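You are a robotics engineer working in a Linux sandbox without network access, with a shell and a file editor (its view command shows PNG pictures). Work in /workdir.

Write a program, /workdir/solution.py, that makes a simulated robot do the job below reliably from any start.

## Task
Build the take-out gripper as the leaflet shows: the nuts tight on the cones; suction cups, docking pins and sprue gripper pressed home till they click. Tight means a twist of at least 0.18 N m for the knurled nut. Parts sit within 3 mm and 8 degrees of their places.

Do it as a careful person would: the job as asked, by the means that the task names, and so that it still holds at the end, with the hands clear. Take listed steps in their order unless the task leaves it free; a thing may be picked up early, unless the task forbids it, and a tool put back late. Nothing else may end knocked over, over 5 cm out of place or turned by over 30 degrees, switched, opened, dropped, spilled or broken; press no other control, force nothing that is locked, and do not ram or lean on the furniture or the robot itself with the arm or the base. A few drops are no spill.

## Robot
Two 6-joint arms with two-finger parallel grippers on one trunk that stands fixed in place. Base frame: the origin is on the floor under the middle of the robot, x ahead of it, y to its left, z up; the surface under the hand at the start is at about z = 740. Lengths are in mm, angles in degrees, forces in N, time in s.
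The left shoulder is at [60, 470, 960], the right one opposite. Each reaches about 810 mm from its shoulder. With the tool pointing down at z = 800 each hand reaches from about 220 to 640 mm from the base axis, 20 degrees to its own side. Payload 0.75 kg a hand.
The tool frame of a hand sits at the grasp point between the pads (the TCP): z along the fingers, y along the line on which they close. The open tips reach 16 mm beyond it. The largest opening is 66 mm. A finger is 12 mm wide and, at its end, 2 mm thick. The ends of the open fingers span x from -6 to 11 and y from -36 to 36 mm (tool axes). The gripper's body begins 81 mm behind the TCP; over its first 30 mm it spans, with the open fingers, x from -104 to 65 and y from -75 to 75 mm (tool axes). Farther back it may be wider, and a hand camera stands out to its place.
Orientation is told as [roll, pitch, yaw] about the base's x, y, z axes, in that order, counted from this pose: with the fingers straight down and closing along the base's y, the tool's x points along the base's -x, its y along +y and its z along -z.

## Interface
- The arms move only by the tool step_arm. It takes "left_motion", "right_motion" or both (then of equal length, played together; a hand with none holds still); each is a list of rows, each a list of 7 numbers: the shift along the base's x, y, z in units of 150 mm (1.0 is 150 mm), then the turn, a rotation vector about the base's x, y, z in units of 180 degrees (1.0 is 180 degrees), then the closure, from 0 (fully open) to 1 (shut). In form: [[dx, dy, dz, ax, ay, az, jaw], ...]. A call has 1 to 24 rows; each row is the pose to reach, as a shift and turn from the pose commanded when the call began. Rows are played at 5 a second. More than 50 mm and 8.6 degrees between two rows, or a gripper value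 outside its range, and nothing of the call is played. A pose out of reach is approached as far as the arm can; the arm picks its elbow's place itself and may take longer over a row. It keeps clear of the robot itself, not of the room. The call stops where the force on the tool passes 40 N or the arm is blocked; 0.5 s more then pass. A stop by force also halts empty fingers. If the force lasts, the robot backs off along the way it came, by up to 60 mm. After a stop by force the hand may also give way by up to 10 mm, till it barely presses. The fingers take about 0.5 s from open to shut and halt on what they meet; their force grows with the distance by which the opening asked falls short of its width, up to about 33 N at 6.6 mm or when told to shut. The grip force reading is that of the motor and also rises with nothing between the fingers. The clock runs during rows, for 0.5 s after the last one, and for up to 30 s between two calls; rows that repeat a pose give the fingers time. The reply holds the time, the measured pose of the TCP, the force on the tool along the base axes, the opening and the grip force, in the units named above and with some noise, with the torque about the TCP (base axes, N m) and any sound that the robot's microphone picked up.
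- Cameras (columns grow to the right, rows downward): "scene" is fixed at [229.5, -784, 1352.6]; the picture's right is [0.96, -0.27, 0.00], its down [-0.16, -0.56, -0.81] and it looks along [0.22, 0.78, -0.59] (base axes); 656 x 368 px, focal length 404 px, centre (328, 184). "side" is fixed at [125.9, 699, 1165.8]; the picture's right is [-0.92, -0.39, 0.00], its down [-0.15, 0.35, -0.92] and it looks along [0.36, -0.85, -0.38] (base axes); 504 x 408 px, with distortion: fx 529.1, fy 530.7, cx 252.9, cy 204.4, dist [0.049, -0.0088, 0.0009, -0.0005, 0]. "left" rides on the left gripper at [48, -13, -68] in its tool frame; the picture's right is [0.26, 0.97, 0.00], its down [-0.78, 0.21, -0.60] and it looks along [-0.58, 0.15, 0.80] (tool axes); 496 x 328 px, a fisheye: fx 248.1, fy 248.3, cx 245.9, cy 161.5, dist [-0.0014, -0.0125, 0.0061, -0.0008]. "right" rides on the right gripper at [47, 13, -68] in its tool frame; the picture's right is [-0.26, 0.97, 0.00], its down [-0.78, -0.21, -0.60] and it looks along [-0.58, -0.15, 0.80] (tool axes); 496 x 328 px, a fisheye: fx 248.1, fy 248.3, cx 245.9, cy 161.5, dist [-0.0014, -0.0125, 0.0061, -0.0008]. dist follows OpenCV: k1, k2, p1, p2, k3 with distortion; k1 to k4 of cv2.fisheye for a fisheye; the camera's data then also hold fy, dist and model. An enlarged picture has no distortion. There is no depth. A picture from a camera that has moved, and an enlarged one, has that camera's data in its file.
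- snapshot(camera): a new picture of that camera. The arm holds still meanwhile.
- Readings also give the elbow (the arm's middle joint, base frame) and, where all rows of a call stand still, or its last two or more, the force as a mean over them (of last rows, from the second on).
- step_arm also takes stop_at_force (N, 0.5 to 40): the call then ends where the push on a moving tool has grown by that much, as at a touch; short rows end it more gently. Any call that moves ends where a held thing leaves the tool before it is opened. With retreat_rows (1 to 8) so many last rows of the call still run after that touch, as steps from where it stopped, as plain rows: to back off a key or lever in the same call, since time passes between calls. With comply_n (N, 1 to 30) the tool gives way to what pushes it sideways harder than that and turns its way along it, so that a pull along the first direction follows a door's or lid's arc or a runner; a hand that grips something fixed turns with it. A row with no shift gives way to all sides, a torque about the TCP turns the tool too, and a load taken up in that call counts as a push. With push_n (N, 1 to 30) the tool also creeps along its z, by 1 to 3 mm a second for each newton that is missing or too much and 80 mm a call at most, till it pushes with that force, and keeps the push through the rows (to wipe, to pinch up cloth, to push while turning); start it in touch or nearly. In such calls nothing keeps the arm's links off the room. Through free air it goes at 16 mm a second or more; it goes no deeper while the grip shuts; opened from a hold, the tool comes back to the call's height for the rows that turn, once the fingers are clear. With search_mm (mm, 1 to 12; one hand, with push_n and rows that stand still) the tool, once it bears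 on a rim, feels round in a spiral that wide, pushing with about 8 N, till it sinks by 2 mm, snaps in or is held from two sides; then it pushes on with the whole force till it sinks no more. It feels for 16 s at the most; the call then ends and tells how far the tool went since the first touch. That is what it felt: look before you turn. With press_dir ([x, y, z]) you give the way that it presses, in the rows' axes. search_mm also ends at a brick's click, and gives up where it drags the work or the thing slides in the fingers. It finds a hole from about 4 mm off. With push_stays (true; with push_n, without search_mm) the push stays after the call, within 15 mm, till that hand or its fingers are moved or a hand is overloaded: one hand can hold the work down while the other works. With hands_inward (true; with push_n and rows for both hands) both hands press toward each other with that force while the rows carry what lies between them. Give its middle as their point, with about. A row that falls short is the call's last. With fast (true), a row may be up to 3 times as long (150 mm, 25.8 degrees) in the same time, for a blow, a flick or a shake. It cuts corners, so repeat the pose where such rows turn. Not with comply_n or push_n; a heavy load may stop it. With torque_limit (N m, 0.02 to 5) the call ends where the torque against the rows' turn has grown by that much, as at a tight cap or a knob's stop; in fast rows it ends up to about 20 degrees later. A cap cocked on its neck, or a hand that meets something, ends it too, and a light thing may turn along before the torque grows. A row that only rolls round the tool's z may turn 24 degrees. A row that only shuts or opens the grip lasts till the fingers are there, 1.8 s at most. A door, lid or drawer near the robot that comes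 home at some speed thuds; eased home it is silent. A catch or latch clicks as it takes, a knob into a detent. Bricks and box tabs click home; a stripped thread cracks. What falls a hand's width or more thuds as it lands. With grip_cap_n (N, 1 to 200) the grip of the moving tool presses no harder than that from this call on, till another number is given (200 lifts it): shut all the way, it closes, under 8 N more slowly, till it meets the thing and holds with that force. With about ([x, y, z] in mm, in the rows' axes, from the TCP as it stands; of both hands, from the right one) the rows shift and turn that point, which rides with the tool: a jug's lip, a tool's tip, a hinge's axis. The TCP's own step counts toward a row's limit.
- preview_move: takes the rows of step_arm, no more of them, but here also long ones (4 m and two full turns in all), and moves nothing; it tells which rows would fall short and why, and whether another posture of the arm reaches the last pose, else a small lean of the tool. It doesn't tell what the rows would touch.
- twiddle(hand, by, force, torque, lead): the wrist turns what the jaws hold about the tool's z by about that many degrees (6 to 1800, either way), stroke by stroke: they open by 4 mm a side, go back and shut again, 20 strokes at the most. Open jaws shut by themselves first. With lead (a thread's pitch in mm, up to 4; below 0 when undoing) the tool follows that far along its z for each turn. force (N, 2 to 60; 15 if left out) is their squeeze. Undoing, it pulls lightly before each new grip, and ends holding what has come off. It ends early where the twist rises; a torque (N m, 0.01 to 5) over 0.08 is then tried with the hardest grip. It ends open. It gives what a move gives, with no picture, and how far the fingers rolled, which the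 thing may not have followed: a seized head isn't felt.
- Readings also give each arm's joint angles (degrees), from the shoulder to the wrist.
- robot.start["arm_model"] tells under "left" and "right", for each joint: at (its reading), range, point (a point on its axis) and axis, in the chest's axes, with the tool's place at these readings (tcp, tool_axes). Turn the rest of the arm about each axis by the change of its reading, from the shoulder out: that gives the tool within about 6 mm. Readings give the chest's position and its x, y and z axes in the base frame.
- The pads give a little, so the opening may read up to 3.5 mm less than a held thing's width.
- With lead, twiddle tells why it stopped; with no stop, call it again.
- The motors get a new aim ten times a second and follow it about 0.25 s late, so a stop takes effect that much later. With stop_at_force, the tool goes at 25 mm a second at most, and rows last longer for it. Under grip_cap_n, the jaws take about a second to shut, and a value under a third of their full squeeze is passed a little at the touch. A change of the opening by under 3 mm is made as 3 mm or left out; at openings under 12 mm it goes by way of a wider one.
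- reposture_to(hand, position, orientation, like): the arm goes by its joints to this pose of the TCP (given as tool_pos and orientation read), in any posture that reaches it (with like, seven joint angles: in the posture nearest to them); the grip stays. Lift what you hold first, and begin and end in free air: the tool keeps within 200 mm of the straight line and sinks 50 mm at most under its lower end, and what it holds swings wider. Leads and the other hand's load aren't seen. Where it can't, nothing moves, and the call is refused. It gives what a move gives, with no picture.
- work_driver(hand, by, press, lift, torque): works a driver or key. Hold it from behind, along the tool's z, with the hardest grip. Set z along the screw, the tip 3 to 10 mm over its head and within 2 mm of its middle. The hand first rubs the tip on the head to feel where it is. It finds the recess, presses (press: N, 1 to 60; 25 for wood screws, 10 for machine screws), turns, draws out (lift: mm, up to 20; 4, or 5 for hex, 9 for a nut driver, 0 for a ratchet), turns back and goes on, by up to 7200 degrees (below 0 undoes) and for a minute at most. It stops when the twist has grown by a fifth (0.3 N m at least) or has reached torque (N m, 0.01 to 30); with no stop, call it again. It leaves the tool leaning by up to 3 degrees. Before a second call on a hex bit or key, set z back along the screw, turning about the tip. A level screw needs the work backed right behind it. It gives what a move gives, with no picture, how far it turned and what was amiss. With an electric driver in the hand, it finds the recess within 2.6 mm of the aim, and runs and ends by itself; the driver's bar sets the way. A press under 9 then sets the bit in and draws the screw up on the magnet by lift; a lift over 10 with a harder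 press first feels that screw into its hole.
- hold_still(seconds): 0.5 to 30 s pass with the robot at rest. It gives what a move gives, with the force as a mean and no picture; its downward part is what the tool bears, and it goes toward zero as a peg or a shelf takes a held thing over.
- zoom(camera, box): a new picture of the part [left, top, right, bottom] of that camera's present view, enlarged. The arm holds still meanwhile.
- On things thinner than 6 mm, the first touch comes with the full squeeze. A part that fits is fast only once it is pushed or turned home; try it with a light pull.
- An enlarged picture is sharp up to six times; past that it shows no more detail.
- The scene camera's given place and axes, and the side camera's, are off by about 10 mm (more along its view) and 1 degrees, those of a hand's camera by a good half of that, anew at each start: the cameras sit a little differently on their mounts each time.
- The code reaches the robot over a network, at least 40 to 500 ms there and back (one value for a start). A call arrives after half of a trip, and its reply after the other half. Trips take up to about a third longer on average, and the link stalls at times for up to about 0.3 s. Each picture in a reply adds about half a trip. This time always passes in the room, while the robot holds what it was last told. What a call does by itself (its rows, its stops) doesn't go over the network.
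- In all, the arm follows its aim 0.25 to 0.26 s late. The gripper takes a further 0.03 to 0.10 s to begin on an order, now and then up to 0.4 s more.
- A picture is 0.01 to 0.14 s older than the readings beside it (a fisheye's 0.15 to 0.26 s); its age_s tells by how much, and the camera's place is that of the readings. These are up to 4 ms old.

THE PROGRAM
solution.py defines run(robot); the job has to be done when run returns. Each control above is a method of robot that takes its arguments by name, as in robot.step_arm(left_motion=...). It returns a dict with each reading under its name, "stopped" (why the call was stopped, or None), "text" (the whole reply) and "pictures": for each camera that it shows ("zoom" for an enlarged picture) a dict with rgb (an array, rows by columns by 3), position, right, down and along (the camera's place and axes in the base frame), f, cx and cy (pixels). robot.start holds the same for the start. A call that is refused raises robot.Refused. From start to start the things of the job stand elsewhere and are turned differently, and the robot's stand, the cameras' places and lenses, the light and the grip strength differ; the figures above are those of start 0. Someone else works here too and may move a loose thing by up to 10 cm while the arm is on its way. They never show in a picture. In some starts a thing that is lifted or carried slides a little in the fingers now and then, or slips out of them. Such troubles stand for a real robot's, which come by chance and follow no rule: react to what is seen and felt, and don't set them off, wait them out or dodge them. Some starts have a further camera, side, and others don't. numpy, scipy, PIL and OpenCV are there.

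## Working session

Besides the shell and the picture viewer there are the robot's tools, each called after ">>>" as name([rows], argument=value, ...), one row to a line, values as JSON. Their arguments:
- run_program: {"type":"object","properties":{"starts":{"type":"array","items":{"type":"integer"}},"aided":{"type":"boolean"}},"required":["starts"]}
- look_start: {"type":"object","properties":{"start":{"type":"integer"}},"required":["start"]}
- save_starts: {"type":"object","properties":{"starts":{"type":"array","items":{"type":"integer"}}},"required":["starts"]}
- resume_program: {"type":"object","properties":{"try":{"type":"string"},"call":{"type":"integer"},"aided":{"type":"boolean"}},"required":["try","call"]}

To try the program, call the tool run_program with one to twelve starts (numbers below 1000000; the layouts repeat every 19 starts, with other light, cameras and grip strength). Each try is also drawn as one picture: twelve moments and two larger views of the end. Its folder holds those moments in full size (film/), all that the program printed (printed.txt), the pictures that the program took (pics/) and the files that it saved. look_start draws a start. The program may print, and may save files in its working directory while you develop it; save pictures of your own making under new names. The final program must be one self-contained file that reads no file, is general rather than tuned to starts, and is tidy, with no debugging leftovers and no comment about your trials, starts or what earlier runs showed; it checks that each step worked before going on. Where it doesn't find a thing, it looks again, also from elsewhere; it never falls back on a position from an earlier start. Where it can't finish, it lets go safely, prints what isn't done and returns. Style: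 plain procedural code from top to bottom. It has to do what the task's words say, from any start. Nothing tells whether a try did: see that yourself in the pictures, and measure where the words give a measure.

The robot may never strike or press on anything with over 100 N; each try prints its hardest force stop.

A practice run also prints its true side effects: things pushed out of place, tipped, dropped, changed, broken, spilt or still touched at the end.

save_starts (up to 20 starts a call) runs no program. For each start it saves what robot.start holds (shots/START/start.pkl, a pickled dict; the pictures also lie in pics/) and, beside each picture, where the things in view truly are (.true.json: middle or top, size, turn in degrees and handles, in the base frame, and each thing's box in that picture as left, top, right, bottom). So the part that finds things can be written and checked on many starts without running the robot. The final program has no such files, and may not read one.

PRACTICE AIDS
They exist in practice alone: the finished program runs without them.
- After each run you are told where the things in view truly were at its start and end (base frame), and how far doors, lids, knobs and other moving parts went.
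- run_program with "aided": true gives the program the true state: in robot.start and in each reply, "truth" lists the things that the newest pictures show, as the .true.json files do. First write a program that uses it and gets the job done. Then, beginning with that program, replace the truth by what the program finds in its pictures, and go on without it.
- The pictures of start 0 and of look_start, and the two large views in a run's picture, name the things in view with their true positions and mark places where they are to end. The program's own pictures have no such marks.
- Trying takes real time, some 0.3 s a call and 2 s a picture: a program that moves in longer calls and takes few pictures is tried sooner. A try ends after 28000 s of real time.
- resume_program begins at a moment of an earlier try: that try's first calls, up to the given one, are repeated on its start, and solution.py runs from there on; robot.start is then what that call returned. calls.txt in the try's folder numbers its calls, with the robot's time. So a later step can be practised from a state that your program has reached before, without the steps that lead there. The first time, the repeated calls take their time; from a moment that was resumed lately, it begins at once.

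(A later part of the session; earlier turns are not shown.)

```bash
cd /workdir; cat src/b2.py
```

```text
# ---------------------------------------------------------------- the parts in pictures

# Outlines as (height, radius) from the foot up.
SHAPES = {"cone": [(0, 17.95), (12, 17.95), (22, 13.05)],
          "nut": [(0, 13), (14, 13)],
          "cup": [(0, 8.9), (13, 8.9), (13.01, 12.9), (17.5, 7.4), (26, 14.2)],
          "sprue": [(12, 10.92), (58, 10.92)],
          "pin": [(13, 7.96), (73, 7.96), (83, 3.96)]}
MATERIAL = {"cone": "white", "nut": "red", "cup": "blue", "sprue": "green", "pin": "gold"}
MARK_HEIGHT = {"cup": 18.7, "sprue": 75.0}
INNER_RIMS = {"cone": (5.45, 13.0)}
TABLE_AROUND = {"cone": 0.7, "nut": 0.7, "cup": 0.55, "sprue": 0.5, "pin": 0.0}
JAW_CENTRES, JAW_HALF = np.array([[0, 5.5, 69.0], [0, -5.5, 69.0]]), np.array([3.8, 2.2, 11.0])
REST_TILTS = {"cone": (90, 116, 180), "nut": (90,), "cup": (73, 84, 180), "sprue": (90,), "pin": (90,)}
RODS = ("sprue", "pin")
LEVEL = np.eye(3)
FIXED = 1e-4
RACK_FLOOR = 745.0
TABLE_FRONT = 205.0       # from the middle of the plate to the table's edge


def middle_of(kind):
    return np.array([0, 0, (SHAPES[kind][0][0] + SHAPES[kind][-1][0]) / 2])


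def middle_point(part):
    return part.foot + part.R @ middle_of(part.kind)


def has_fallen(part):
    return part.R[2, 2] < 0.9


def foot_over_floor(kind, R):
    """How high the foot of a part with these axes is over its lowest point."""
    return max(0.0, *(radius * np.hypot(R[0, 2], R[1, 2]) - z * R[2, 2] for z, radius in SHAPES[kind]))


def floor_of(part):
    return part.foot[2] - foot_over_floor(part.kind, part.R)


def rest_axes(tilts):
    return [about_z(heading) @ about_y(rad(tilt)) for tilt in tilts for heading in rad(range(0, 360, 30 if tilt % 180 else 360))]


def part_outline(kind, eye, foot, R):
    shape = SHAPES[kind]
    pieces = [frustum_outline(eye, foot, R, *a, *b, 48) for a, b in zip(shape, shape[1:]) if b[0] - a[0] > 0.1]
    X, tangent, outward = [np.vstack(x) for x in zip(*pieces)]
    beside = (X + 0.4 * outward - foot) @ R
    ray = beside[:, None] + unit((X - eye) @ R)[:, None] * np.arange(-40, 40.1, 0.7)[None, :, None]
    radius = np.interp(ray[..., 2], *zip(*shape), left=0, right=0)
    clear = (np.hypot(ray[..., 0], ray[..., 1]) >= radius).all(1)
    pieces = [(X[clear], tangent[clear], outward[clear], [MATERIAL[kind]] * clear.sum())]
    top = foot + shape[-1][0] * R[:, 2]
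    if norm(eye - top) < 130 and unit(eye - top) @ R[:, 2] > 0.3:
        pieces += [(*circle(top, radius, 24, R), ["any"] * 24) for radius in INNER_RIMS.get(kind, ())]
    return [np.concatenate(x) for x in zip(*pieces)]


def fit_part(view, kind, foot, R, frame, spread, reach, pinch=1.0, mark=None):
    """Fit a part's pose to its outline; spread tells how far it may shift and turn along the frame's axes.

    A soft part is squeezed along the frame's y to the share of its width that pinch gives.
    A mark is the pixel at which a point of the part's axis was found.
    """
    squeeze = frame @ np.diag([1.0, pinch, 1.0]) @ frame.T
    x, middle = np.zeros(6), middle_of(kind)
    fit = SimpleNamespace(kind=kind, foot=foot, R=R)
    scale = view.f / norm(foot + R @ middle - view.p)

    def by_pose(X, J):
        return np.hstack([J @ frame, np.cross(X - fit.foot - fit.R @ middle, J) @ frame])

    for reach in np.geomspace(max(reach * scale, 4), 2.5, 6):
        X, tangent, outward, material = part_outline(kind, np.linalg.solve(squeeze, view.p - fit.foot), 0 * UP, fit.R)
        edges = measure_edges(view, fit.foot + X @ squeeze, tangent @ squeeze, outward, material, reach, int(3 * scale) + 1)
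        if edges is None:
            return None
        prior = np.diag(np.asarray(spread, float) ** -2)
        pull = prior @ x
        if mark is not None:
            point = fit.foot + MARK_HEIGHT[kind] * fit.R[:, 2]
            uv = project(view, point)[0]
            J = by_pose(point, (project(view, point + 0.1 * LEVEL)[0] - uv).T / 0.1)
            prior, pull = prior + 4 * J.T @ J, pull - 4 * J.T @ (mark - uv)
        x += robust_step(edges, by_pose(edges.X, edges.J), reach, prior, np.linalg.solve(prior, pull))
        fit.R = turn(frame @ x[3:]) @ R
        fit.foot = foot + R @ middle + frame @ x[:3] - fit.R @ middle
    fit.edges, fit.share, fit.scale = edges, edges.good.sum() / len(X), scale
    return fit


def find_dot(view, near):
    """The pixel of the dark dot in the bowl of a cup that is near a point, or None."""
    scale = view.f / norm(near - view.p)
    light = cv2.GaussianBlur(np.log(view.light), (0, 0), 0.5 * scale)
    blue = cv2.morphologyEx((view.looks["blue"] > 0.4).astype(np.uint8), cv2.MORPH_CLOSE, np.ones((int(4 * scale),) * 2))
    pixels = np.stack(np.indices(light.shape)[::-1], -1)
    possible = np.linalg.norm(pixels - project(view, near)[0], axis=-1) < 12 * scale
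    possible &= cv2.distanceTransform(blue, cv2.DIST_L2, 3) > 3.5 * scale
    ring = np.min([np.roll(light, np.round(shift[:2]).astype(int), (0, 1)) for shift in circle(0 * UP, 2.4 * scale, 10)[0]], 0)
    darker = (ring - light) * possible
    if darker.max() < 0.2:
        return None
    core = (darker > darker.max() / 2) & (np.linalg.norm(pixels - pixels.reshape(-1, 2)[darker.argmax()], axis=-1) < 2 * scale)
    return np.average(pixels[core], 0, darker[core])


def paint_hull(view, mask, points):
    uv, depth = project(view, points)
    if depth.min() > 5:
        cv2.fillConvexPoly(mask, cv2.convexHull((uv * 8).round().clip(-1e5, 1e5).astype(np.int32)), 1, shift=3)


def silhouette(view, kind, foot, R):
    mask = np.zeros(view.light.shape, np.uint8)
    rings = [circle(foot + z * R[:, 2], r, 16, R)[0] for z, r in SHAPES[kind]]
    for a, b in zip(rings, rings[1:]):
        paint_hull(view, mask, np.vstack([a, b]))
    return mask


def without(view, mask):
    return SimpleNamespace(**dict(vars(view), free=view.free & ~mask))


def parts_off_their_feet(view, but=None):
    """The pixels of all parts except those that stand on the table or in the rack."""
    mask = np.zeros(view.light.shape, np.uint8)
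    for part in W.parts:
        if part is not but and (not is_loose(part) or has_fallen(part) or part.foot[2] > RACK_FLOOR + 5):
            mask |= silhouette(view, part.kind, part.foot, part.R)
    return cv2.dilate(mask, np.ones((7, 7))) > 0


def behind_plate(view):
    """The pixels in which the plate hides the table."""
    if view.hidden is None:
        mask = np.zeros(view.light.shape, np.uint8)
        for x in np.linspace(-1, 1, 5)[:-1]:
            for y in np.linspace(-1, 1, 7)[:-1]:
                paint_hull(view, mask, np.array([on_plate(np.r_[(PLATE_HALF + 1.5) * (x + dx, y + dy), z])
                                                 for dx in (0, 1 / 2) for dy in (0, 1 / 3) for z in (0, -13)]))
        for stud in STUDS:
            paint_hull(view, mask, np.vstack([circle(on_plate(stud + z * UP), 6.5, 8)[0] for z in (0, STUD_HEIGHT)]))
        view.hidden = mask > 0
    return view.hidden


def likeness(view, kind, foot, R):
    """The share of a part that could be seen, how much of that has its colour, and the same for a rim round it."""
    mask = silhouette(view, kind, foot, R)
    width = 2 * int(2.5 * view.f / norm(foot - view.p)) + 5
    rim = (cv2.dilate(mask, np.ones((width, width))) > cv2.dilate(mask, np.ones((3, 3)))) & view.free
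    inside = (mask > 0) & view.free
    uv, depth = project(view, part_points(kind, foot, R))
    if inside.sum() < 15 or rim.sum() < 15:
        return SimpleNamespace(seen=0.0, inside=0.0, rim=0.0, table=0.0, bare=0.0)
    colour, table = view.looks[MATERIAL[kind]], view.looks["table"]
    return SimpleNamespace(seen=inside.sum() / mask.sum() * in_picture(view, uv, depth).mean(),
                           inside=colour[inside].mean(), rim=colour[rim].mean(),
                           table=table[rim].mean(), bare=table[inside].mean())


def open_view(view, kind, floor, but=None):
    """The view without the pixels in which a loose part of this kind can't be made out on this floor."""
    mask = parts_off_their_feet(view, but)
    return without(view, mask if kind == "sprue" or floor > RACK_FLOOR + 5 else mask | behind_plate(view))


def on_ray(view, ray, height):
    return view.p + ray * (height - view.p[2]) / ray[2]


def blobs(view, kind, floor):
    """The lines of sight to the patches of a kind's colour that are of a fitting size for a part on this floor."""
    mask = ((view.looks[MATERIAL[kind]] > 0.5) & view.free).astype(np.uint8)
    count, _, stats, centres = cv2.connectedComponentsWithStats(cv2.morphologyEx(mask, cv2.MORPH_OPEN, np.ones((3, 3))))
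    for area, centre in zip(stats[1:, cv2.CC_STAT_AREA], centres[1:]):
        ray = view.R @ np.r_[(centre - view.centre) / view.f, 1.0]
        if ray[2] < -0.4 * norm(ray):
            point = on_ray(view, ray, floor + middle_of(kind)[2])
            size = area * ((point - view.p) @ view.R[:, 2] / view.f) ** 2 / norm(ray)
            if 100 < size < 2600 and 180 < point[0] < 800 and abs(point[1]) < 620:
                yield ray


def fit_resting(view, kind, foot, R, reach):
    """The fit of a part that rests near this pose, if there is one."""
    best, start, spin = None, foot + R @ middle_of(kind), rad(12) if abs(R[2, 2]) < 0.9 else FIXED
    for _ in range(3):
        fit = fit_part(view, kind, foot, R, LEVEL, [reach, reach, 0.3, FIXED, FIXED, spin], reach)
        if fit is None or norm(middle_point(fit) - start) > 12 + 2 * reach:
            break
        fit.foot[2] = foot[2]
        fit.like = likeness(view, kind, fit.foot, fit.R)
        fit.quality = fit.share * fit.like.inside * min(fit.scale, 2.0)
        best = fit if best is None or fit.quality > best.quality else best
        if norm(fit.foot - foot) < reach / 3:
            break
        foot, R = fit.foot, fit.R
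    if best and best.share > 0.3 and best.like.seen > 0.45 and best.like.inside > 0.5 and best.like.rim < 0.3:
        return right_way_round(view, best) if kind in RODS and has_fallen(best) else best
    return None


def right_way_round(view, fit):
    """The body of a lying rod looks alike both ways; its ends are told apart by how far they stick out."""
    colour, length = np.log(view.rgb + 15), BULK[fit.kind][1]
    heights = (np.array([-9, 2, length - 8, length + 2])[:, None] + np.arange(7)).reshape(-1, 1, 1)

    def rate(pose):
        foot, axis = pose[0], pose[1][:, 2]
        across = np.arange(-11, 12)[:, None] * unit(np.cross(axis, foot - view.p))
        uv, depth = project(view, foot + heights * axis + across)
        sharp = np.linalg.norm(np.diff(sample(colour, uv), axis=1), axis=2).max(1)
        seen = (in_picture(view, uv, depth) & (sample(view.free.astype(np.float32), uv) > 0.9)).all(1)
        return (np.tanh(sharp / 0.3) - 0.55) * seen @ np.repeat([-1, 1, 1, -1], 7)

    turned = fit.foot + 2 * fit.R @ middle_of(fit.kind), about_z(np.pi) @ fit.R
    W.dbg = rate((fit.foot, fit.R)), rate(turned)  #D
    fit.foot, fit.R = max((fit.foot, fit.R), turned, key=rate)
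    return fit


def part_on_ray(view, kind, ray, floor, may_have_fallen):
    """The fit of a part that is seen along a line of sight, if there is one."""
    def foot_for(R, floor):
        middle = R @ middle_of(kind)
        return on_ray(view, ray, floor + foot_over_floor(kind, R) + middle[2]) - middle

    def promise(R):
        like = likeness(view, kind, foot_for(R, floor), R)
        return like.inside - like.rim

    in_rack = kind == "pin" and floor == TABLE_Z
    best = fit_resting(view, kind, foot_for(LEVEL, RACK_FLOOR if in_rack else floor), LEVEL, 12)
    if may_have_fallen and (best is None or best.share < 0.75):
        bar = max(best.share + 0.1 if best else 0, 0.5)
        for R in sorted(rest_axes(REST_TILTS[kind]), key=promise)[-7:]:
            fit = fit_resting(view, kind, foot_for(R, floor), R, 6)
            if fit and fit.share > bar:
                best, bar = fit, fit.share
    return best


def is_loose(part):
    return part.place is None and not any(W.arm[hand].held is part for hand in HANDS)


def loose_parts(kind):
    return [part for part in W.parts if part.kind == kind and is_loose(part)]


def forget(part):
    W.parts[:] = [other for other in W.parts if other is not part]
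    W.last_seen[part.kind] = np.r_[part.foot[:2], TABLE_Z]


def missing(kind):
    """How many parts of a kind are not accounted for."""
    return sum(place.kind == kind for place in W.places) - sum(part.kind == kind for part in W.parts)


def notice(view):
    """Bring the list of loose parts up to date with a picture."""
    for kind in SHAPES:
        for part in loose_parts(kind):
            like = likeness(open_view(view, kind, floor_of(part), part), kind, part.foot, part.R)
            if like.seen > 0.7 and like.inside < 0.1 and like.bare > 0.75:
                forget(part)
        astray = kind in W.last_seen and missing(kind) > 0
        for floor in [TABLE_Z] * bool(loose_parts(kind) or missing(kind) > 0) + [W.plate[2]] * astray:
            clear = open_view(view, kind, floor)
            for fit in filter(None, (part_on_ray(clear, kind, ray, floor, astray) for ray in blobs(clear, kind, floor))):
                middle = middle_point(fit)
                if floor == TABLE_Z:
                    believable = fit.like.table >= TABLE_AROUND[kind] and leaflet_distance(fit.foot) >= 5
                    believable &= middle[0] > W.plate[0] - TABLE_FRONT
                else:
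                    believable = plate_distance(np.r_[middle[:2], floor]) < 1 and missing(kind) > 0 and fit.share > 0.5
                if believable:
                    enter_part(fit)


def enter_part(fit):
    near = 35 if fit.kind in RODS else 25
    known = [part for part in loose_parts(fit.kind) if norm((middle_point(part) - middle_point(fit))[:2]) < near]
    if not known and (missing(fit.kind) > 0 or fit.share > 0.55):
        log('   new', fit.kind, middle_point(fit), fit.R[:, 2], round(fit.share, 2), truth(fit))  #D
        W.parts.append(SimpleNamespace(kind=fit.kind, foot=fit.foot, R=fit.R, place=None, quality=fit.quality,
                                       setbacks=0, tight=False))
    elif known and fit.quality > min(known[0].quality, 0.7) and not has_fallen(fit) and abs(known[0].foot[2] - fit.foot[2]) < 1:
        known[0].foot, known[0].quality = fit.foot, fit.quality


def jaw_edges(eye):
    """Points on those edges of the sprue gripper's jaws that can be seen from a point, and their directions."""
    points, tangents = [], []
    for centre in JAW_CENTRES:
        for axis, count in enumerate((6, 4, 10)):
            for signs in ((1, 1), (1, -1), (-1, 1), (-1, -1)):
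                corner = np.insert(signs, axis, 0)
                if corner[2] >= 0 and ((eye - centre) * corner > JAW_HALF * np.abs(corner)).any():
                    points.append(centre + JAW_HALF * (corner + np.outer(np.linspace(-0.8, 0.8, count), LEVEL[axis])))
                    tangents += [LEVEL[axis]] * count
    points = np.vstack(points)
    rays = points[:, None] + unit(eye - points)[:, None] * np.arange(1, 30, 1.5)[:, None]
    seen = np.min([box_distance(rays, centre, LEVEL, JAW_HALF).min(1) for centre in JAW_CENTRES], 0) > -0.2
    return points[seen], np.array(tangents)[seen]


def jaw_turn(view, foot, R, slack=2.5):
    """By how much the sprue gripper is turned from these axes, and the pixel between its jaws if they are plain to see."""
    colour = cv2.GaussianBlur(np.log(view.rgb + 15), (0, 0), 0.8)
    scale = view.f / norm(foot + BULK["sprue"][1] * R[:, 2] - view.p)

    def rate(angle, middle, half, pitch):
        line, axes = np.arange(-half, half + pitch / 2, pitch), R @ about_z(angle)
        shifts = middle + np.stack(np.meshgrid(line, line), -1).reshape(-1, 2)
        points, tangents = jaw_edges((view.p - foot) @ axes)
        uv, depth = project(view, foot + points @ axes.T)
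        along = project(view, foot + (points + tangents) @ axes.T)[0] - uv
        length = np.linalg.norm(along, axis=1) * np.where(tangents[:, 2], 2.0, 1.2) * in_picture(view, uv, depth)
        normal, uv = unit(along)[:, ::-1] * [1, -1], uv + shifts[:, None]
        step = np.linalg.norm(sample(colour, uv + normal) - sample(colour, uv - normal), axis=-1)
        scores = np.tanh(step / 0.6) @ length / np.sqrt(150 * scale * length.sum() + 1)
        return scores.max(), angle, tuple(shifts[scores.argmax()])

    coarse = sorted((rate(angle, 0, round(slack * scale), 1.0) for angle in rad(np.arange(-90, 90, 4))), reverse=True)
    score, angle, shift = max(rate(angle + more, shift, 1.5, 0.5)
                              for _, angle, shift in coarse[:3] for more in rad(np.arange(-3, 3.1, 0.5)))
    plain = score > max(entry[0] for entry in coarse if abs(wrap(entry[1] - angle, np.pi)) > rad(14)) + 0.055
    return angle, project(view, foot + MARK_HEIGHT["sprue"] * R[:, 2])[0] + shift if plain else None


def find_leaflet(views):
    """Place the leaflet's front edge on the border of the bare table behind the plate."""
    def ground(xs, ys):
        gx, gy = np.meshgrid(np.arange(*xs, 3.0), np.arange(*ys, 3.0), indexing="ij")
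        return np.stack([gx, gy, 0 * gx], -1)

    area = ground((40, 380), (-420, 420)) + [*W.plate[:2], TABLE_Z]
    bare = np.full(area.shape[:2], -2.0, np.float32)
    for view in views:
        uv, depth = project(view, area)
        seen = in_picture(view, uv, depth) & (sample((view.free & ~behind_plate(view)).astype(np.float32), uv) > 0.9)
        bare[seen] = np.maximum(bare, 2 * sample(cv2.blur(view.looks["table"], (5, 5)), uv) - 1)[seen]
    bare[bare < -1] = 0
    patch, guesses = ground((-75, 120), (-270, 270)), []
    for yaw in rad(np.arange(-14, 14.1, 1)):
        x, y, _ = np.moveaxis(patch @ about_z(yaw), -1, 0)
        outside = np.maximum(-x, np.abs(y) - LEAFLET_HALF_WIDTH)
        shape = np.sign(outside) * (np.abs(outside) < 24) * (x < 70)
        score = cv2.matchTemplate(bare, shape.astype(np.float32), cv2.TM_CCORR)
        i, j = np.unravel_index(score.argmax(), score.shape)
        guesses.append((score[i, j], *(area[i, j] - patch[0, 0])[:2], yaw))
    W.leaflet = np.array(max(guesses)[1:]) - [LEAFLET_LIP, 0, 0]
```

```bash
cd /workdir; cat src/c.py
```

```text
# ---------------------------------------------------------------- room for the hand

# Radius and height of the cylinder that encloses each kind of part.
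BULK = {"cone": (17.9, 22.0), "nut": (13.3, 14.0), "cup": (14.3, 26.0), "sprue": (11.0, 81.0), "pin": (8.0, 83.0)}
RACK_OFFSET, RACK_HALF = np.array([-135.0, -140.0, -40.0]), np.array([22.0, 82.0, 10.0])
LEAFLET_HALF_WIDTH, LEAFLET_DEPTH, LEAFLET_HEIGHT, LEAFLET_LEAN, LEAFLET_LIP = 210.0, 193.0, 265.0, rad(27), 7.0
DECK_CENTRE, DECK_HALF = np.array([-30.0, 0.0, 670.0]), np.array([212.0, 620.0, 205.0])
PARKING = {"left": np.array([300.0, 500.0, 960.0]), "right": np.array([300.0, -500.0, 960.0])}
FINGERTIP = np.array([2.6, 0.0, 16.0])


def box_points(low, high, pitch):
    axes = [np.linspace(a, b, int((b - a) / pitch) + 2) for a, b in zip(low, high)]
    points = np.stack(np.meshgrid(*axes), -1).reshape(-1, 3)
    return points[((points == low) | (points == high)).any(1)]


def finger_points():
    """Points on one finger, with y counted outward from its pad."""
    points = []
    for s in (0, 3, 7, 12, 17, 23, 30, 37, 45, 53, 61, 69, 78, 88):
        half = 5.5 + 0.326 * min(s, 69)
        for y in (0.08 * s, min(2 + 0.44 * s, 27)):
            points += [FINGERTIP + (x, y, -s) for x in np.linspace(-half, half, int(half / 4.5) + 2)]
    return np.array(points)


FINGER = finger_points()
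FINGER_ENDS = 2 * int((FINGER[:, 2] > FINGERTIP[2] - 20).sum())
HAND_BODY = np.vstack([box_points((-20, -77, -112), (20, 77, -81), 16),
                       box_points((-40, -35, -200), (40, 35, -112), 25),
                       [(x, y, z) for y in (-22, -11, 0, 11, 22) for x, z in
                        ((61, -71), (71, -81), (49, -78), (35, -83), (65, -110), (-102, -94), (-83, -104),
                         (-64, -112), (-111, -117), (-45, -112), (-100, -140))]])


def hand_points(opening):
    """Points on the hand, those on the ends of the fingers first."""
    finger = FINGER + [0, opening / 2, 0]
    return np.vstack([np.stack([finger, finger * [1, -1, 1]], 1).reshape(-1, 3), HAND_BODY])


def part_points(kind, foot, R):
    radius, height = BULK[kind]
    return np.vstack([circle(foot + z * R[:, 2], radius, 10, R)[0] for z in (0, height / 2, height)])


def top_of(part):
    return part_points(part.kind, part.foot, part.R)[:, 2].max()


def box_distance(points, centre, R, half):
    local = np.tensordot(R.T, points - centre, (1, -1))
    d = [np.abs(x) - size for x, size in zip(local, half)]
    return np.sqrt(sum(np.maximum(x, 0) ** 2 for x in d)) + np.minimum(np.max(d, 0), 0)


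def plate_distance(points):
    return box_distance(points, on_plate(np.array([0, 0, -25.0])), about_z(W.plate[3]), np.r_[PLATE_HALF, 25.0])


def leaflet_distance(points):
    x, y, z = np.moveaxis((points - [*W.leaflet[:2], TABLE_Z]) @ about_z(W.leaflet[2]), -1, 0)
    in_front = z * np.sin(LEAFLET_LEAN) - x * np.cos(LEAFLET_LEAN)
    return np.max([in_front, np.abs(y) - LEAFLET_HALF_WIDTH, x - LEAFLET_DEPTH, z - LEAFLET_HEIGHT], 0) - 3


def posts(skip=()):
    """Upright cylinders on the table and the plate: x, y, radius, top."""
    found = [(*on_plate(stud)[:2], 5.0, W.plate[2] + STUD_HEIGHT) for stud in STUDS]
    found += [(*shoulder[:2], 95.0, 1020.0) for shoulder in SHOULDER.values()]
    for part in W.parts:
        if not any(part is other for other in skip):
            radius, height = BULK[part.kind]
            if has_fallen(part):
                found += [(x, y, radius, z + radius) for x, y, z in part.foot + np.linspace(0, height, 7)[:, None] * part.R[:, 2]]
            else:
                found.append((*part.foot[:2], radius, part.foot[2] + height))
    return np.array(found)


def clearance(points, skip=(), ends=0):
    """The least distance from each set of points to anything; the first few may come close to what is below."""
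    table = points[..., 2] - TABLE_Z
    plate = plate_distance(points)
    table[..., :ends] += 30
    plate[..., :ends] += 30 * (points[..., :ends, 2].min(-1, keepdims=True, initial=1e4) > W.plate[2] - 4)
    d = np.min([table, plate, box_distance(points, on_plate(RACK_OFFSET), about_z(W.plate[3]), RACK_HALF),
                box_distance(points, DECK_CENTRE, LEVEL, DECK_HALF), leaflet_distance(points)], 0).min(-1)
    low, high = points.reshape(-1, 3).min(0), points.reshape(-1, 3).max(0)
    for x, y, radius, top in posts(skip):
        if low[2] - 30 < top and (np.abs((low + high)[:2] / 2 - (x, y)) < (high - low)[:2] / 2 + radius + 30).all():
            side, above = np.hypot(points[..., 0] - x, points[..., 1] - y) - radius, points[..., 2] - top
            gap = np.hypot(np.maximum(side, 0), np.maximum(above, 0)) + np.minimum(np.maximum(side, above), 0)
            d = np.minimum(d, gap.min(-1))
    return d


def placed(points, p, R):
    """Points of the tool in the base frame, for a pose or a stack of poses."""
    return p[..., None, :] + points @ np.swapaxes(R, -1, -2)


def moving_points(hand):
    """The hand as it is now, with what it holds."""
    arm = W.arm[hand]
    points = hand_points(arm.gap)
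    if arm.held:
        points = np.vstack([points, part_points(arm.held.kind, arm.grip.foot, arm.grip.R)])
    return points


def within_reach(hand, p, R, margin=2.0):
    """The position drawn toward the shoulder as far as the arm needs."""
    w = p - HAND_LENGTH * R[:, 2] - SHOULDER[hand] - W.arm[hand].model[14:17]
    room = np.sqrt(max((REACH - margin) ** 2 - w[2] ** 2, 1.0))
    return p - np.r_[unit(w[:2]), 0] * max(0.0, np.hypot(w[0], w[1]) - room)


def travel(hand, p, R, rest=1):
    """Go from one free pose to another, over whatever stands between, and slowly where there is little room."""
    arm = W.arm[hand]
    points, (p0, R0), best = moving_points(hand), true_pose(hand), None
    for height in (0, 860, 900, 940, 990, 1050):
        stops = [joints_for(hand, within_reach(hand, np.r_[a[:2], height], axes), axes)
                 for a, axes in ((p0, R0), (p, R)) if a[2] < height - 5]
        stops = [arm.q] + stops + [joints_for(hand, p, R)]
        path = np.vstack([arm.q] + [np.linspace(a, b, int(np.abs(b - a).max() / rad(2.5)) + 2)[1:]
                                    for a, b in zip(stops, stops[1:])])
        shapes = placed(points, *map(np.array, zip(*(true_pose(hand, q) for q in path))))
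        gone = np.r_[0, np.cumsum(np.linalg.norm(np.diff(shapes[:, ::7], axis=0), axis=2).max(1))]
        room, from_ends = clearance(shapes, [arm.held]), np.array([gone, gone[-1] - gone])
        spare = (room - np.minimum((room[[0, -1], None] - 2 + 0.15 * from_ends).min(0), 25.0)).min()
        if best is None or spare > best[0]:
            best = spare, path, gone, np.minimum(room - 3, 10 + 0.4 * from_ends.min(0))
        if spare >= 0:
            break
    spare, path, gone, pace = best
    if spare < -1: log('   TRAVEL spare', spare, room[[0, -1]])  #D
    pace = np.clip(pace, 7, 22 if arm.held else 44)
    rows = np.r_[0, np.cumsum(np.diff(gone) / np.minimum(pace[1:], pace[:-1]))]
    times = np.linspace(0, rows[-1], int(rows[-1]) + 2)[1:]
    drive(hand, np.column_stack([np.interp(times, rows, joint) for joint in path.T]), rest=rest)


def lifted(hand, p, R, height):
    return within_reach(hand, p + height * UP, R), R


def rise(hand, height):
    p, R = true_pose(hand)
    glide(hand, *lifted(hand, p, R, height), step=10, rest=2)


def change_opening(hand, opening):
    """Open or shut the empty fingers, higher up if they would meet something."""
    arm = W.arm[hand]
    if abs(arm.gap - opening) < 2:
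        return order_opening(hand, opening)
    fingers = np.array([hand_points(gap)[:2 * len(FINGER)] for gap in np.linspace(arm.gap, opening, 5)])
    for _ in range(3):
        room = clearance(placed(fingers, *true_pose(hand)))
        if room.min() < min(room[0], 10) - 1:
            rise(hand, 25)
    set_opening(hand, opening)


def parked(hand):
    return norm(true_pose(hand)[0] - PARKING[hand]) < 40


def park(hand):
    if not parked(hand):
        travel(hand, PARKING[hand], attitude(bearing(hand, PARKING[hand]), rad(10)), rest=0)


def use(hand):
    """Get the other arm out of the way."""
    park(HANDS[1 - HANDS.index(hand)])
```

```bash
cd /workdir; cat src/d.py
```

```text
# ---------------------------------------------------------------- planning

# For each kind: the opening that passes over it, the heights at which it is gripped, the height over
# the plate at which its foot meets the stud or the hole, and the height at which it is let go.
OPENING = {"cone": 45.0, "nut": 36.0, "cup": 38.0, "sprue": 34.0, "pin": 28.0}
GRIP_HEIGHTS = {"cone": (0,), "nut": (0,), "cup": (15, 22), "sprue": (33, 50), "pin": (48, 62)}
SIDE_GRIP_HEIGHTS = {"cone": (8, 11), "nut": (8, 11), "cup": (17,), "sprue": (35, 47), "pin": (45, 60)}
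ENTRY = {"cone": STUD_HEIGHT, "nut": STUD_HEIGHT, "cup": STUD_HEIGHT, "sprue": 0.0, "pin": 0.0}
HOME = {"cone": 0.0, "nut": 22.0, "cup": 46.0, "sprue": -12.0, "pin": -13.0}
THREAD_START, THREAD_PITCH = 31.0, 1.5
TIGHT_TWIST, LAST_STROKE = 0.18, rad(18)
TILTS = rad([0, 8, -8, 15, -15, 21, -21, 27, -27, 33, -33, 39, -39, 45, -45])
SPINS = np.array([about_z(angle) for angle in rad(np.arange(0, 360, 10))])
HOOK_HEIGHT = {"cone": 19.5, "nut": 11.5, "cup": 22.0}
PADS = FINGERTIP - 5 * UP
ROOMY, TIGHT, BARELY = 12.0, 4.0, 0.0
NEVER = -1000.0


def make_grip(kind, tilt, height, aside=0.0, cost=0.0):
    """How a part sits in the hand: its foot and its axes in the tool frame."""
    R = attitude(0, tilt)
    height = max(height, 2.5 + abs(5.5 * np.sign(tilt) - aside) * abs(np.sin(tilt)) + 5 * np.cos(tilt))
    pads = FINGERTIP + (aside, 0, -10 if height > 30 else -5)
    end_on = 10 * max(tilt - rad(15), 0) * (height > 30)
    return SimpleNamespace(kind=kind, foot=pads - height * R[2], R=R.T, cost=cost + 4 * abs(tilt) + 0.2 * (tilt < 0) + end_on)


def rolled(grip, angle):
    """The grip with the fingers closing along a sloping line, which a soft part allows."""
    slope = turn(angle * np.cross([0, 1, 0], grip.R[:, 2]))
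    return SimpleNamespace(kind=grip.kind, foot=PADS + slope @ (grip.foot - PADS), R=slope @ grip.R,
                           cost=grip.cost + 25 * abs(angle))


def seated(kind, foot, R):
    """The grip that the pads make of a pose: the part midway between them and, unless it is soft, square to them."""
    along = (PADS - foot) @ R[:, 2]
    middle = (foot + along * R[:, 2]) * (1, 0, 1)
    if kind != "cup":
        R = turn(np.cross(R[:, 2], R[:, 2] * (1, 0, 1))) @ R
    return SimpleNamespace(kind=kind, foot=middle - along * R[:, 2], R=R)


def list_grips(kind):
    grips = [make_grip(kind, tilt, height, aside, 2.5 * k + abs(aside))
             for k, height in enumerate(GRIP_HEIGHTS[kind]) for tilt in TILTS for aside in (0, -2.5, 2.5)]
    angles = rad([0, 9, -9, 16, -16] if kind == "cup" else [0])
    return sorted((rolled(grip, angle) for grip in grips for angle in angles), key=lambda grip: grip.cost)


def list_side_grips(kind):
    """Grips for a part that has fallen."""
    return [SimpleNamespace(kind=kind, foot=FINGERTIP - depth * UP - height * R[2], R=R.T, cost=cost)
            for cost, depth in ((0.0, 7.0), (1.5, 3.5)) for height in SIDE_GRIP_HEIGHTS[kind]
            for R in (attitude(0, tilt) for tilt in rad(np.r_[-150:-29:6, 30:151:6]))]


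GRIPS = {kind: list_grips(kind) for kind in GRIP_HEIGHTS}
SIDE_GRIPS = {kind: list_side_grips(kind) for kind in GRIP_HEIGHTS}


def tool_pose(grip, foot, R):
    """The pose of the tool that has its part at this foot with these axes."""
    axes = R @ grip.R.T
    return foot - axes @ grip.foot, axes


def make_place(kind, point, R=LEVEL, final=False, keyed=False):
    """A pose for a part, measured from the plate; where it is keyed, the turn about the part's axis matters."""
    return SimpleNamespace(kind=kind, point=np.array(point), R=R, final=final, keyed=keyed, on_table=point[2] < -20)


def list_places():
    points = {"cone": STUDS, "nut": STUDS, "sprue": HOLES[1:2], "cup": STUDS, "pin": HOLES[::2]}
    return [make_place(kind, point + HOME[kind] * UP, final=True, keyed=kind == "sprue")
            for kind in points for point in points[kind]]


def open_places(kind):
    return [place for place in W.places if place.kind == kind and not any(part.place is place for part in W.parts)]


def place_pose(place):
    return on_plate(place.point), about_z(W.plate[3]) @ place.R


def stack_under(foot):
    return [part for part in W.parts if norm((part.foot - foot)[:2]) < 8]


def strain(hand, p, R):
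    """A little for each awkward thing in a posture."""
    q = np.abs(np.degrees(joints_for(hand, p, R))).T
    return (0.05 * np.maximum(0, stretch(hand, p, R) - 565) + 0.08 * np.maximum(0, 28 - q[4])
            + 0.002 * q[5] + 0.03 * np.maximum(0, q[5] - 145) + 0.004 * q[3])


def rate_spins(hand, grip, foot, R, rise, least):
    """For each spin of a grip about the part's axis, how well the hand can be there; 0 is best."""
    p, axes = tool_pose(grip, foot, R @ SPINS)
    reach = REACH if least >= TIGHT else UTMOST_REACH
    able = reachable(hand, p + rise * UP, axes, reach) & reachable(hand, p, axes, reach)
    tips = placed(hand_points(OPENING[grip.kind])[:FINGER_ENDS], p, axes)[..., 2].min(1)
    able &= (tips > foot[2] - foot_over_floor(grip.kind, R) + 1) & ((np.abs(axes[:, 2, 1]) < 0.1) | (R[2, 2] > 0.9))
    room = np.full(len(SPINS), NEVER)
    if able.any():
        room[able] = clearance(placed(hand_points(OPENING[grip.kind]), p[able], axes[able]), stack_under(foot), FINGER_ENDS)
    return np.where(room >= least, -(ROOMY - np.minimum(room, ROOMY)) ** 2 / ROOMY - strain(hand, p, axes), NEVER)


def rate_taking(hand, grip, part, least):
    return rate_spins(hand, grip, part.foot, part.R, 40.0, least)


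def rate_putting(hand, grip, place, least):
    rise = 20.0 if place.on_table else ENTRY[place.kind] - place.point[2] + 8
    return rate_spins(hand, grip, *place_pose(place), rise, least)


def plan_transfer(part, place, least, memo):
    """The best way to carry a part to a place, or just to take it up, in one grip; None if there is none."""
    def rated(rate, hand, grip, thing):
        key = hand, id(grip), id(thing), least
        if key not in memo:
            memo[key] = thing, rate(hand, grip, thing, least)
        return memo[key][1]

    best = None
    for grip in (SIDE_GRIPS if has_fallen(part) else GRIPS)[part.kind]:
        if best and best.score > -grip.cost - 0.5:
            break
        for hand in HANDS:
            taking = rated(rate_taking, hand, grip, part)
            if taking.max() == NEVER:
                continue
            putting = rated(rate_putting, hand, grip, place) if place else np.zeros(len(SPINS))
            if place and place.keyed:
                putting = np.maximum(putting, np.roll(putting, len(SPINS) // 2))
            else:
                putting = putting.max()
            scores = taking + putting - grip.cost
            if scores.max() > (best.score if best else NEVER / 2):
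                p, R = tool_pose(grip, part.foot, part.R @ SPINS[scores.argmax()])
                best = SimpleNamespace(score=scores.max(), part=part, place=place, hand=hand, p=p, R=R, shift=None)
    return best


def moved(part, foot, R):
    return SimpleNamespace(**dict(vars(part), foot=foot, R=R))


def by_reach(spots):
    return sorted(spots, key=lambda spot: max(norm(place_pose(spot)[0] - shoulder) for shoulder in SHOULDER.values()))


def table_places(part, tilts=(0,)):
    """Free places on the table, those in easy reach of both arms first."""
    spots = [make_place(part.kind, (x, y, TABLE_Z - PLATE_Z + foot_over_floor(part.kind, R)), R)
             for x in np.arange(-150, 60, 20.0) for y in np.arange(-300, 301, 20.0) for R in rest_axes(tilts)]
    shapes = np.array([part_points(part.kind, *place_pose(spot)) for spot in spots])
    room = clearance(shapes, [part], shapes.shape[1])
    return by_reach(spot for spot, gap, shape in zip(spots, room, shapes) if gap > 24 and shape[:, 0].min() > 245)


def standing_places(part, keyed=False):
    """Where a part can be stood on its way: a rod in a free hole of the plate, the others on the table."""
    if part.kind not in RODS:
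        return table_places(part)[:24]
    holes = [hole for hole in HOLES if all(other is part for other in stack_under(on_plate(hole)))]
    return by_reach(make_place(part.kind, hole - 6 * UP, about_z(angle), keyed=keyed)
                    for hole in holes for angle in rad([0, 45, 90, 135] if keyed else [0]))


def best_plan(plans):
    return max(filter(None, plans), key=lambda plan: plan.score, default=None)


def plan_relay(part, spots, goals, least, memo):
    """A move to one of the spots from which the part can go on to one of the goals."""
    plans, others = [], [other for other in W.parts if other is not part]
    for spot in spots:
        first = plan_transfer(part, spot, least, memo)
        if first:
            parts, W.parts, there = W.parts, others, moved(part, *place_pose(spot))
            second = best_plan([plan_transfer(there, goal, TIGHT, memo) for goal in goals])
            W.parts = parts
            if second:
                first.score += second.score
                plans.append(first)
        if len(plans) >= (12 if part.kind in RODS or has_fallen(part) else 4):
            break
    return best_plan(plans)


def plan_righting(part):
    """A move that stands a fallen part up or else lays it down so that the next move can."""
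    stands, memo = standing_places(part), {}
    for least in (TIGHT, BARELY):
        plan = best_plan(plan_transfer(part, spot, least, memo) for spot in stands)
        plan = plan or plan_relay(part, table_places(part, REST_TILTS[part.kind][:1])[:120], stands[:3], least, memo)
        if plan:
            return plan
    raise Trouble(f"no way was found to stand a fallen {part.kind} up")


def hook_attitudes():
    """Tool axes at which one corner of the shut fingers is lowest, and that corner."""
    R = np.array([attitude(heading, lean) @ about_z(spin) for heading in rad(np.arange(0, 360, 10))
                  for lean in rad(np.arange(20, 61, 4)) for spin in rad(np.arange(0, 360, 10))])
    R = R[(np.abs(R[:, 2, 0]) > 0.25) & (np.abs(R[:, 2, 1]) < 0.65)]
    return R, FINGERTIP - np.column_stack([5.5 * np.sign(R[:, 2, 0]), 2 * np.clip(R[:, 2, 1] / 0.4, -1, 1), 0 * R[:, 2, 2]])


def plan_slide(part):
    """How to draw a part out of a tight corner with a corner of the shut fingers in its bore."""
    R, corner = hook_attitudes()
    p = part.foot + HOOK_HEIGHT[part.kind] * UP - np.einsum("nij,nj->ni", R, corner)
    fingers, hooks = hand_points(0), []
    for hand in HANDS:
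        able = np.flatnonzero(reachable(hand, p + 12 * UP, R, UTMOST_REACH) & reachable(hand, p, R, UTMOST_REACH))
        able = able[plate_distance(placed(fingers[:2 * len(FINGER):7], p[able], R[able])).min(-1) > -4]
        for some in np.array_split(able, len(able) // 300 + 1) if len(able) else ():
            room = clearance(placed(fingers, p[some], R[some]), [part], FINGER_ENDS)
            scores = np.minimum(room, ROOMY) - 3 * np.abs(R[some, 2, 1]) - strain(hand, p[some], R[some]) / 2
            hooks += [(score, hand, k) for score, k in zip(scores, some)]
    hooks = sorted(hooks, reverse=True)[:60]
    shape, best = part_points(part.kind, part.foot, LEVEL), None
    parts, W.parts = W.parts, [other for other in W.parts if other is not part]
    for direction in rad(np.arange(0, 360, 15)):
        for length in (30, 45, 60, 80, 100, 125):
            shift = length * about_z(direction)[:, 0]
            way = np.outer(np.linspace(0, 1, length // 10 + 1), shift)
            room = clearance(shape + way[:, None], (), len(shape))
            able = [(score, hand, k) for score, hand, k in hooks if reachable(hand, p[k] + shift + 12 * UP, R[k], UTMOST_REACH)]
            near_edge = part.foot[0] + shift[0] < min(part.foot[0], W.plate[0] - 170) - 1
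            if room.min() < min(room[0], 8) - 1 or near_edge or not able:
                break
            taking = plan_transfer(moved(part, part.foot + shift, LEVEL), None, 8.0, {})
            if taking:
                for score, hand, k in able[:12]:
                    room = clearance(placed(fingers, p[k] + way, R[k]), (), FINGER_ENDS)
                    score += min(room.min(), ROOMY) - min(room[0], ROOMY) - 0.015 * length + taking.score / 5
                    if best is None or score > best.score:
                        best = SimpleNamespace(score=score, room=room.min(), part=part, hand=hand, p=p[k], R=R[k],
                                               corner=corner[k], shift=shift)
                break
    W.parts = parts
    return best if best and best.room > BARELY - 3 else None


def choose_pair(kind):
    """The part to go on with and its place, such that all parts of the kind get there with the least trouble."""
    parts, places, memo = loose_parts(kind), open_places(kind), {}
    plans = [[not has_fallen(part) and plan_transfer(part, place, TIGHT, memo) for place in places] for part in parts]
    scores = np.array([[plan.score if plan else -25 for plan in row] for row in plans])
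    scores -= np.array([[4 * part.setbacks] for part in parts])
    i, j = max(zip(*linear_sum_assignment(scores, maximize=True)), key=lambda pair: scores[pair])
    return parts[i], places[j]


def plan_move(part, place):
    """The next move of a part toward a place: straight there, to a resting place, or a slide."""
    if has_fallen(part):
        return plan_righting(part)
    memo, spots = {}, standing_places(part, place.keyed)

    def carry(least):
        return plan_transfer(part, place, least, memo) or plan_relay(part, spots, [place], least, memo)

    free = plan_transfer(part, None, TIGHT, memo)
    slide = plan_slide(part) if not free and part.kind in HOOK_HEIGHT else None
    steady = slide and part.kind != "cup"
    plan = (carry(TIGHT) if free else steady and slide.room > TIGHT and slide) or carry(2.0) or (steady and slide)
    plan = plan or carry(BARELY) or slide
    if not plan:
        raise Trouble(f"no way was found to bring a {part.kind} to its place")
    return plan


def plan_strokes(foot):
    """The hand, the grip and the longest sweep of spins with which a nut can be turned."""
    plans, count = [], len(SPINS)
    for tilt in TILTS:
        grip = make_grip("nut", tilt, 0, 0.0 if tilt else -1.5)
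        for hand in HANDS:
            free = rate_spins(hand, grip, foot, LEVEL, 12.0, 7.0) > -4.5
            q = joints_for(hand, *tool_pose(grip, foot, SPINS))
            joined = free & np.roll(free, 1) & (np.abs(q - np.roll(q, 1, 0)).max(1) < rad(25))
            for first in range(count):
                steps = np.argmin(np.r_[joined[(first - np.arange(30)) % count], False])
                plans.append((steps - 10 * abs(tilt) - 3 * (tilt != 0) - 0.1 * (tilt < 0), steps, hand, grip, first))
    _, steps, hand, grip, first = max((plan for plan in plans if plan[1] >= 2), key=lambda plan: plan[0], default=[0] * 5)
    if not steps:
        raise Trouble("no way was found to turn a nut")
    return hand, grip, first * 2 * np.pi / count, steps * 2 * np.pi / count
```

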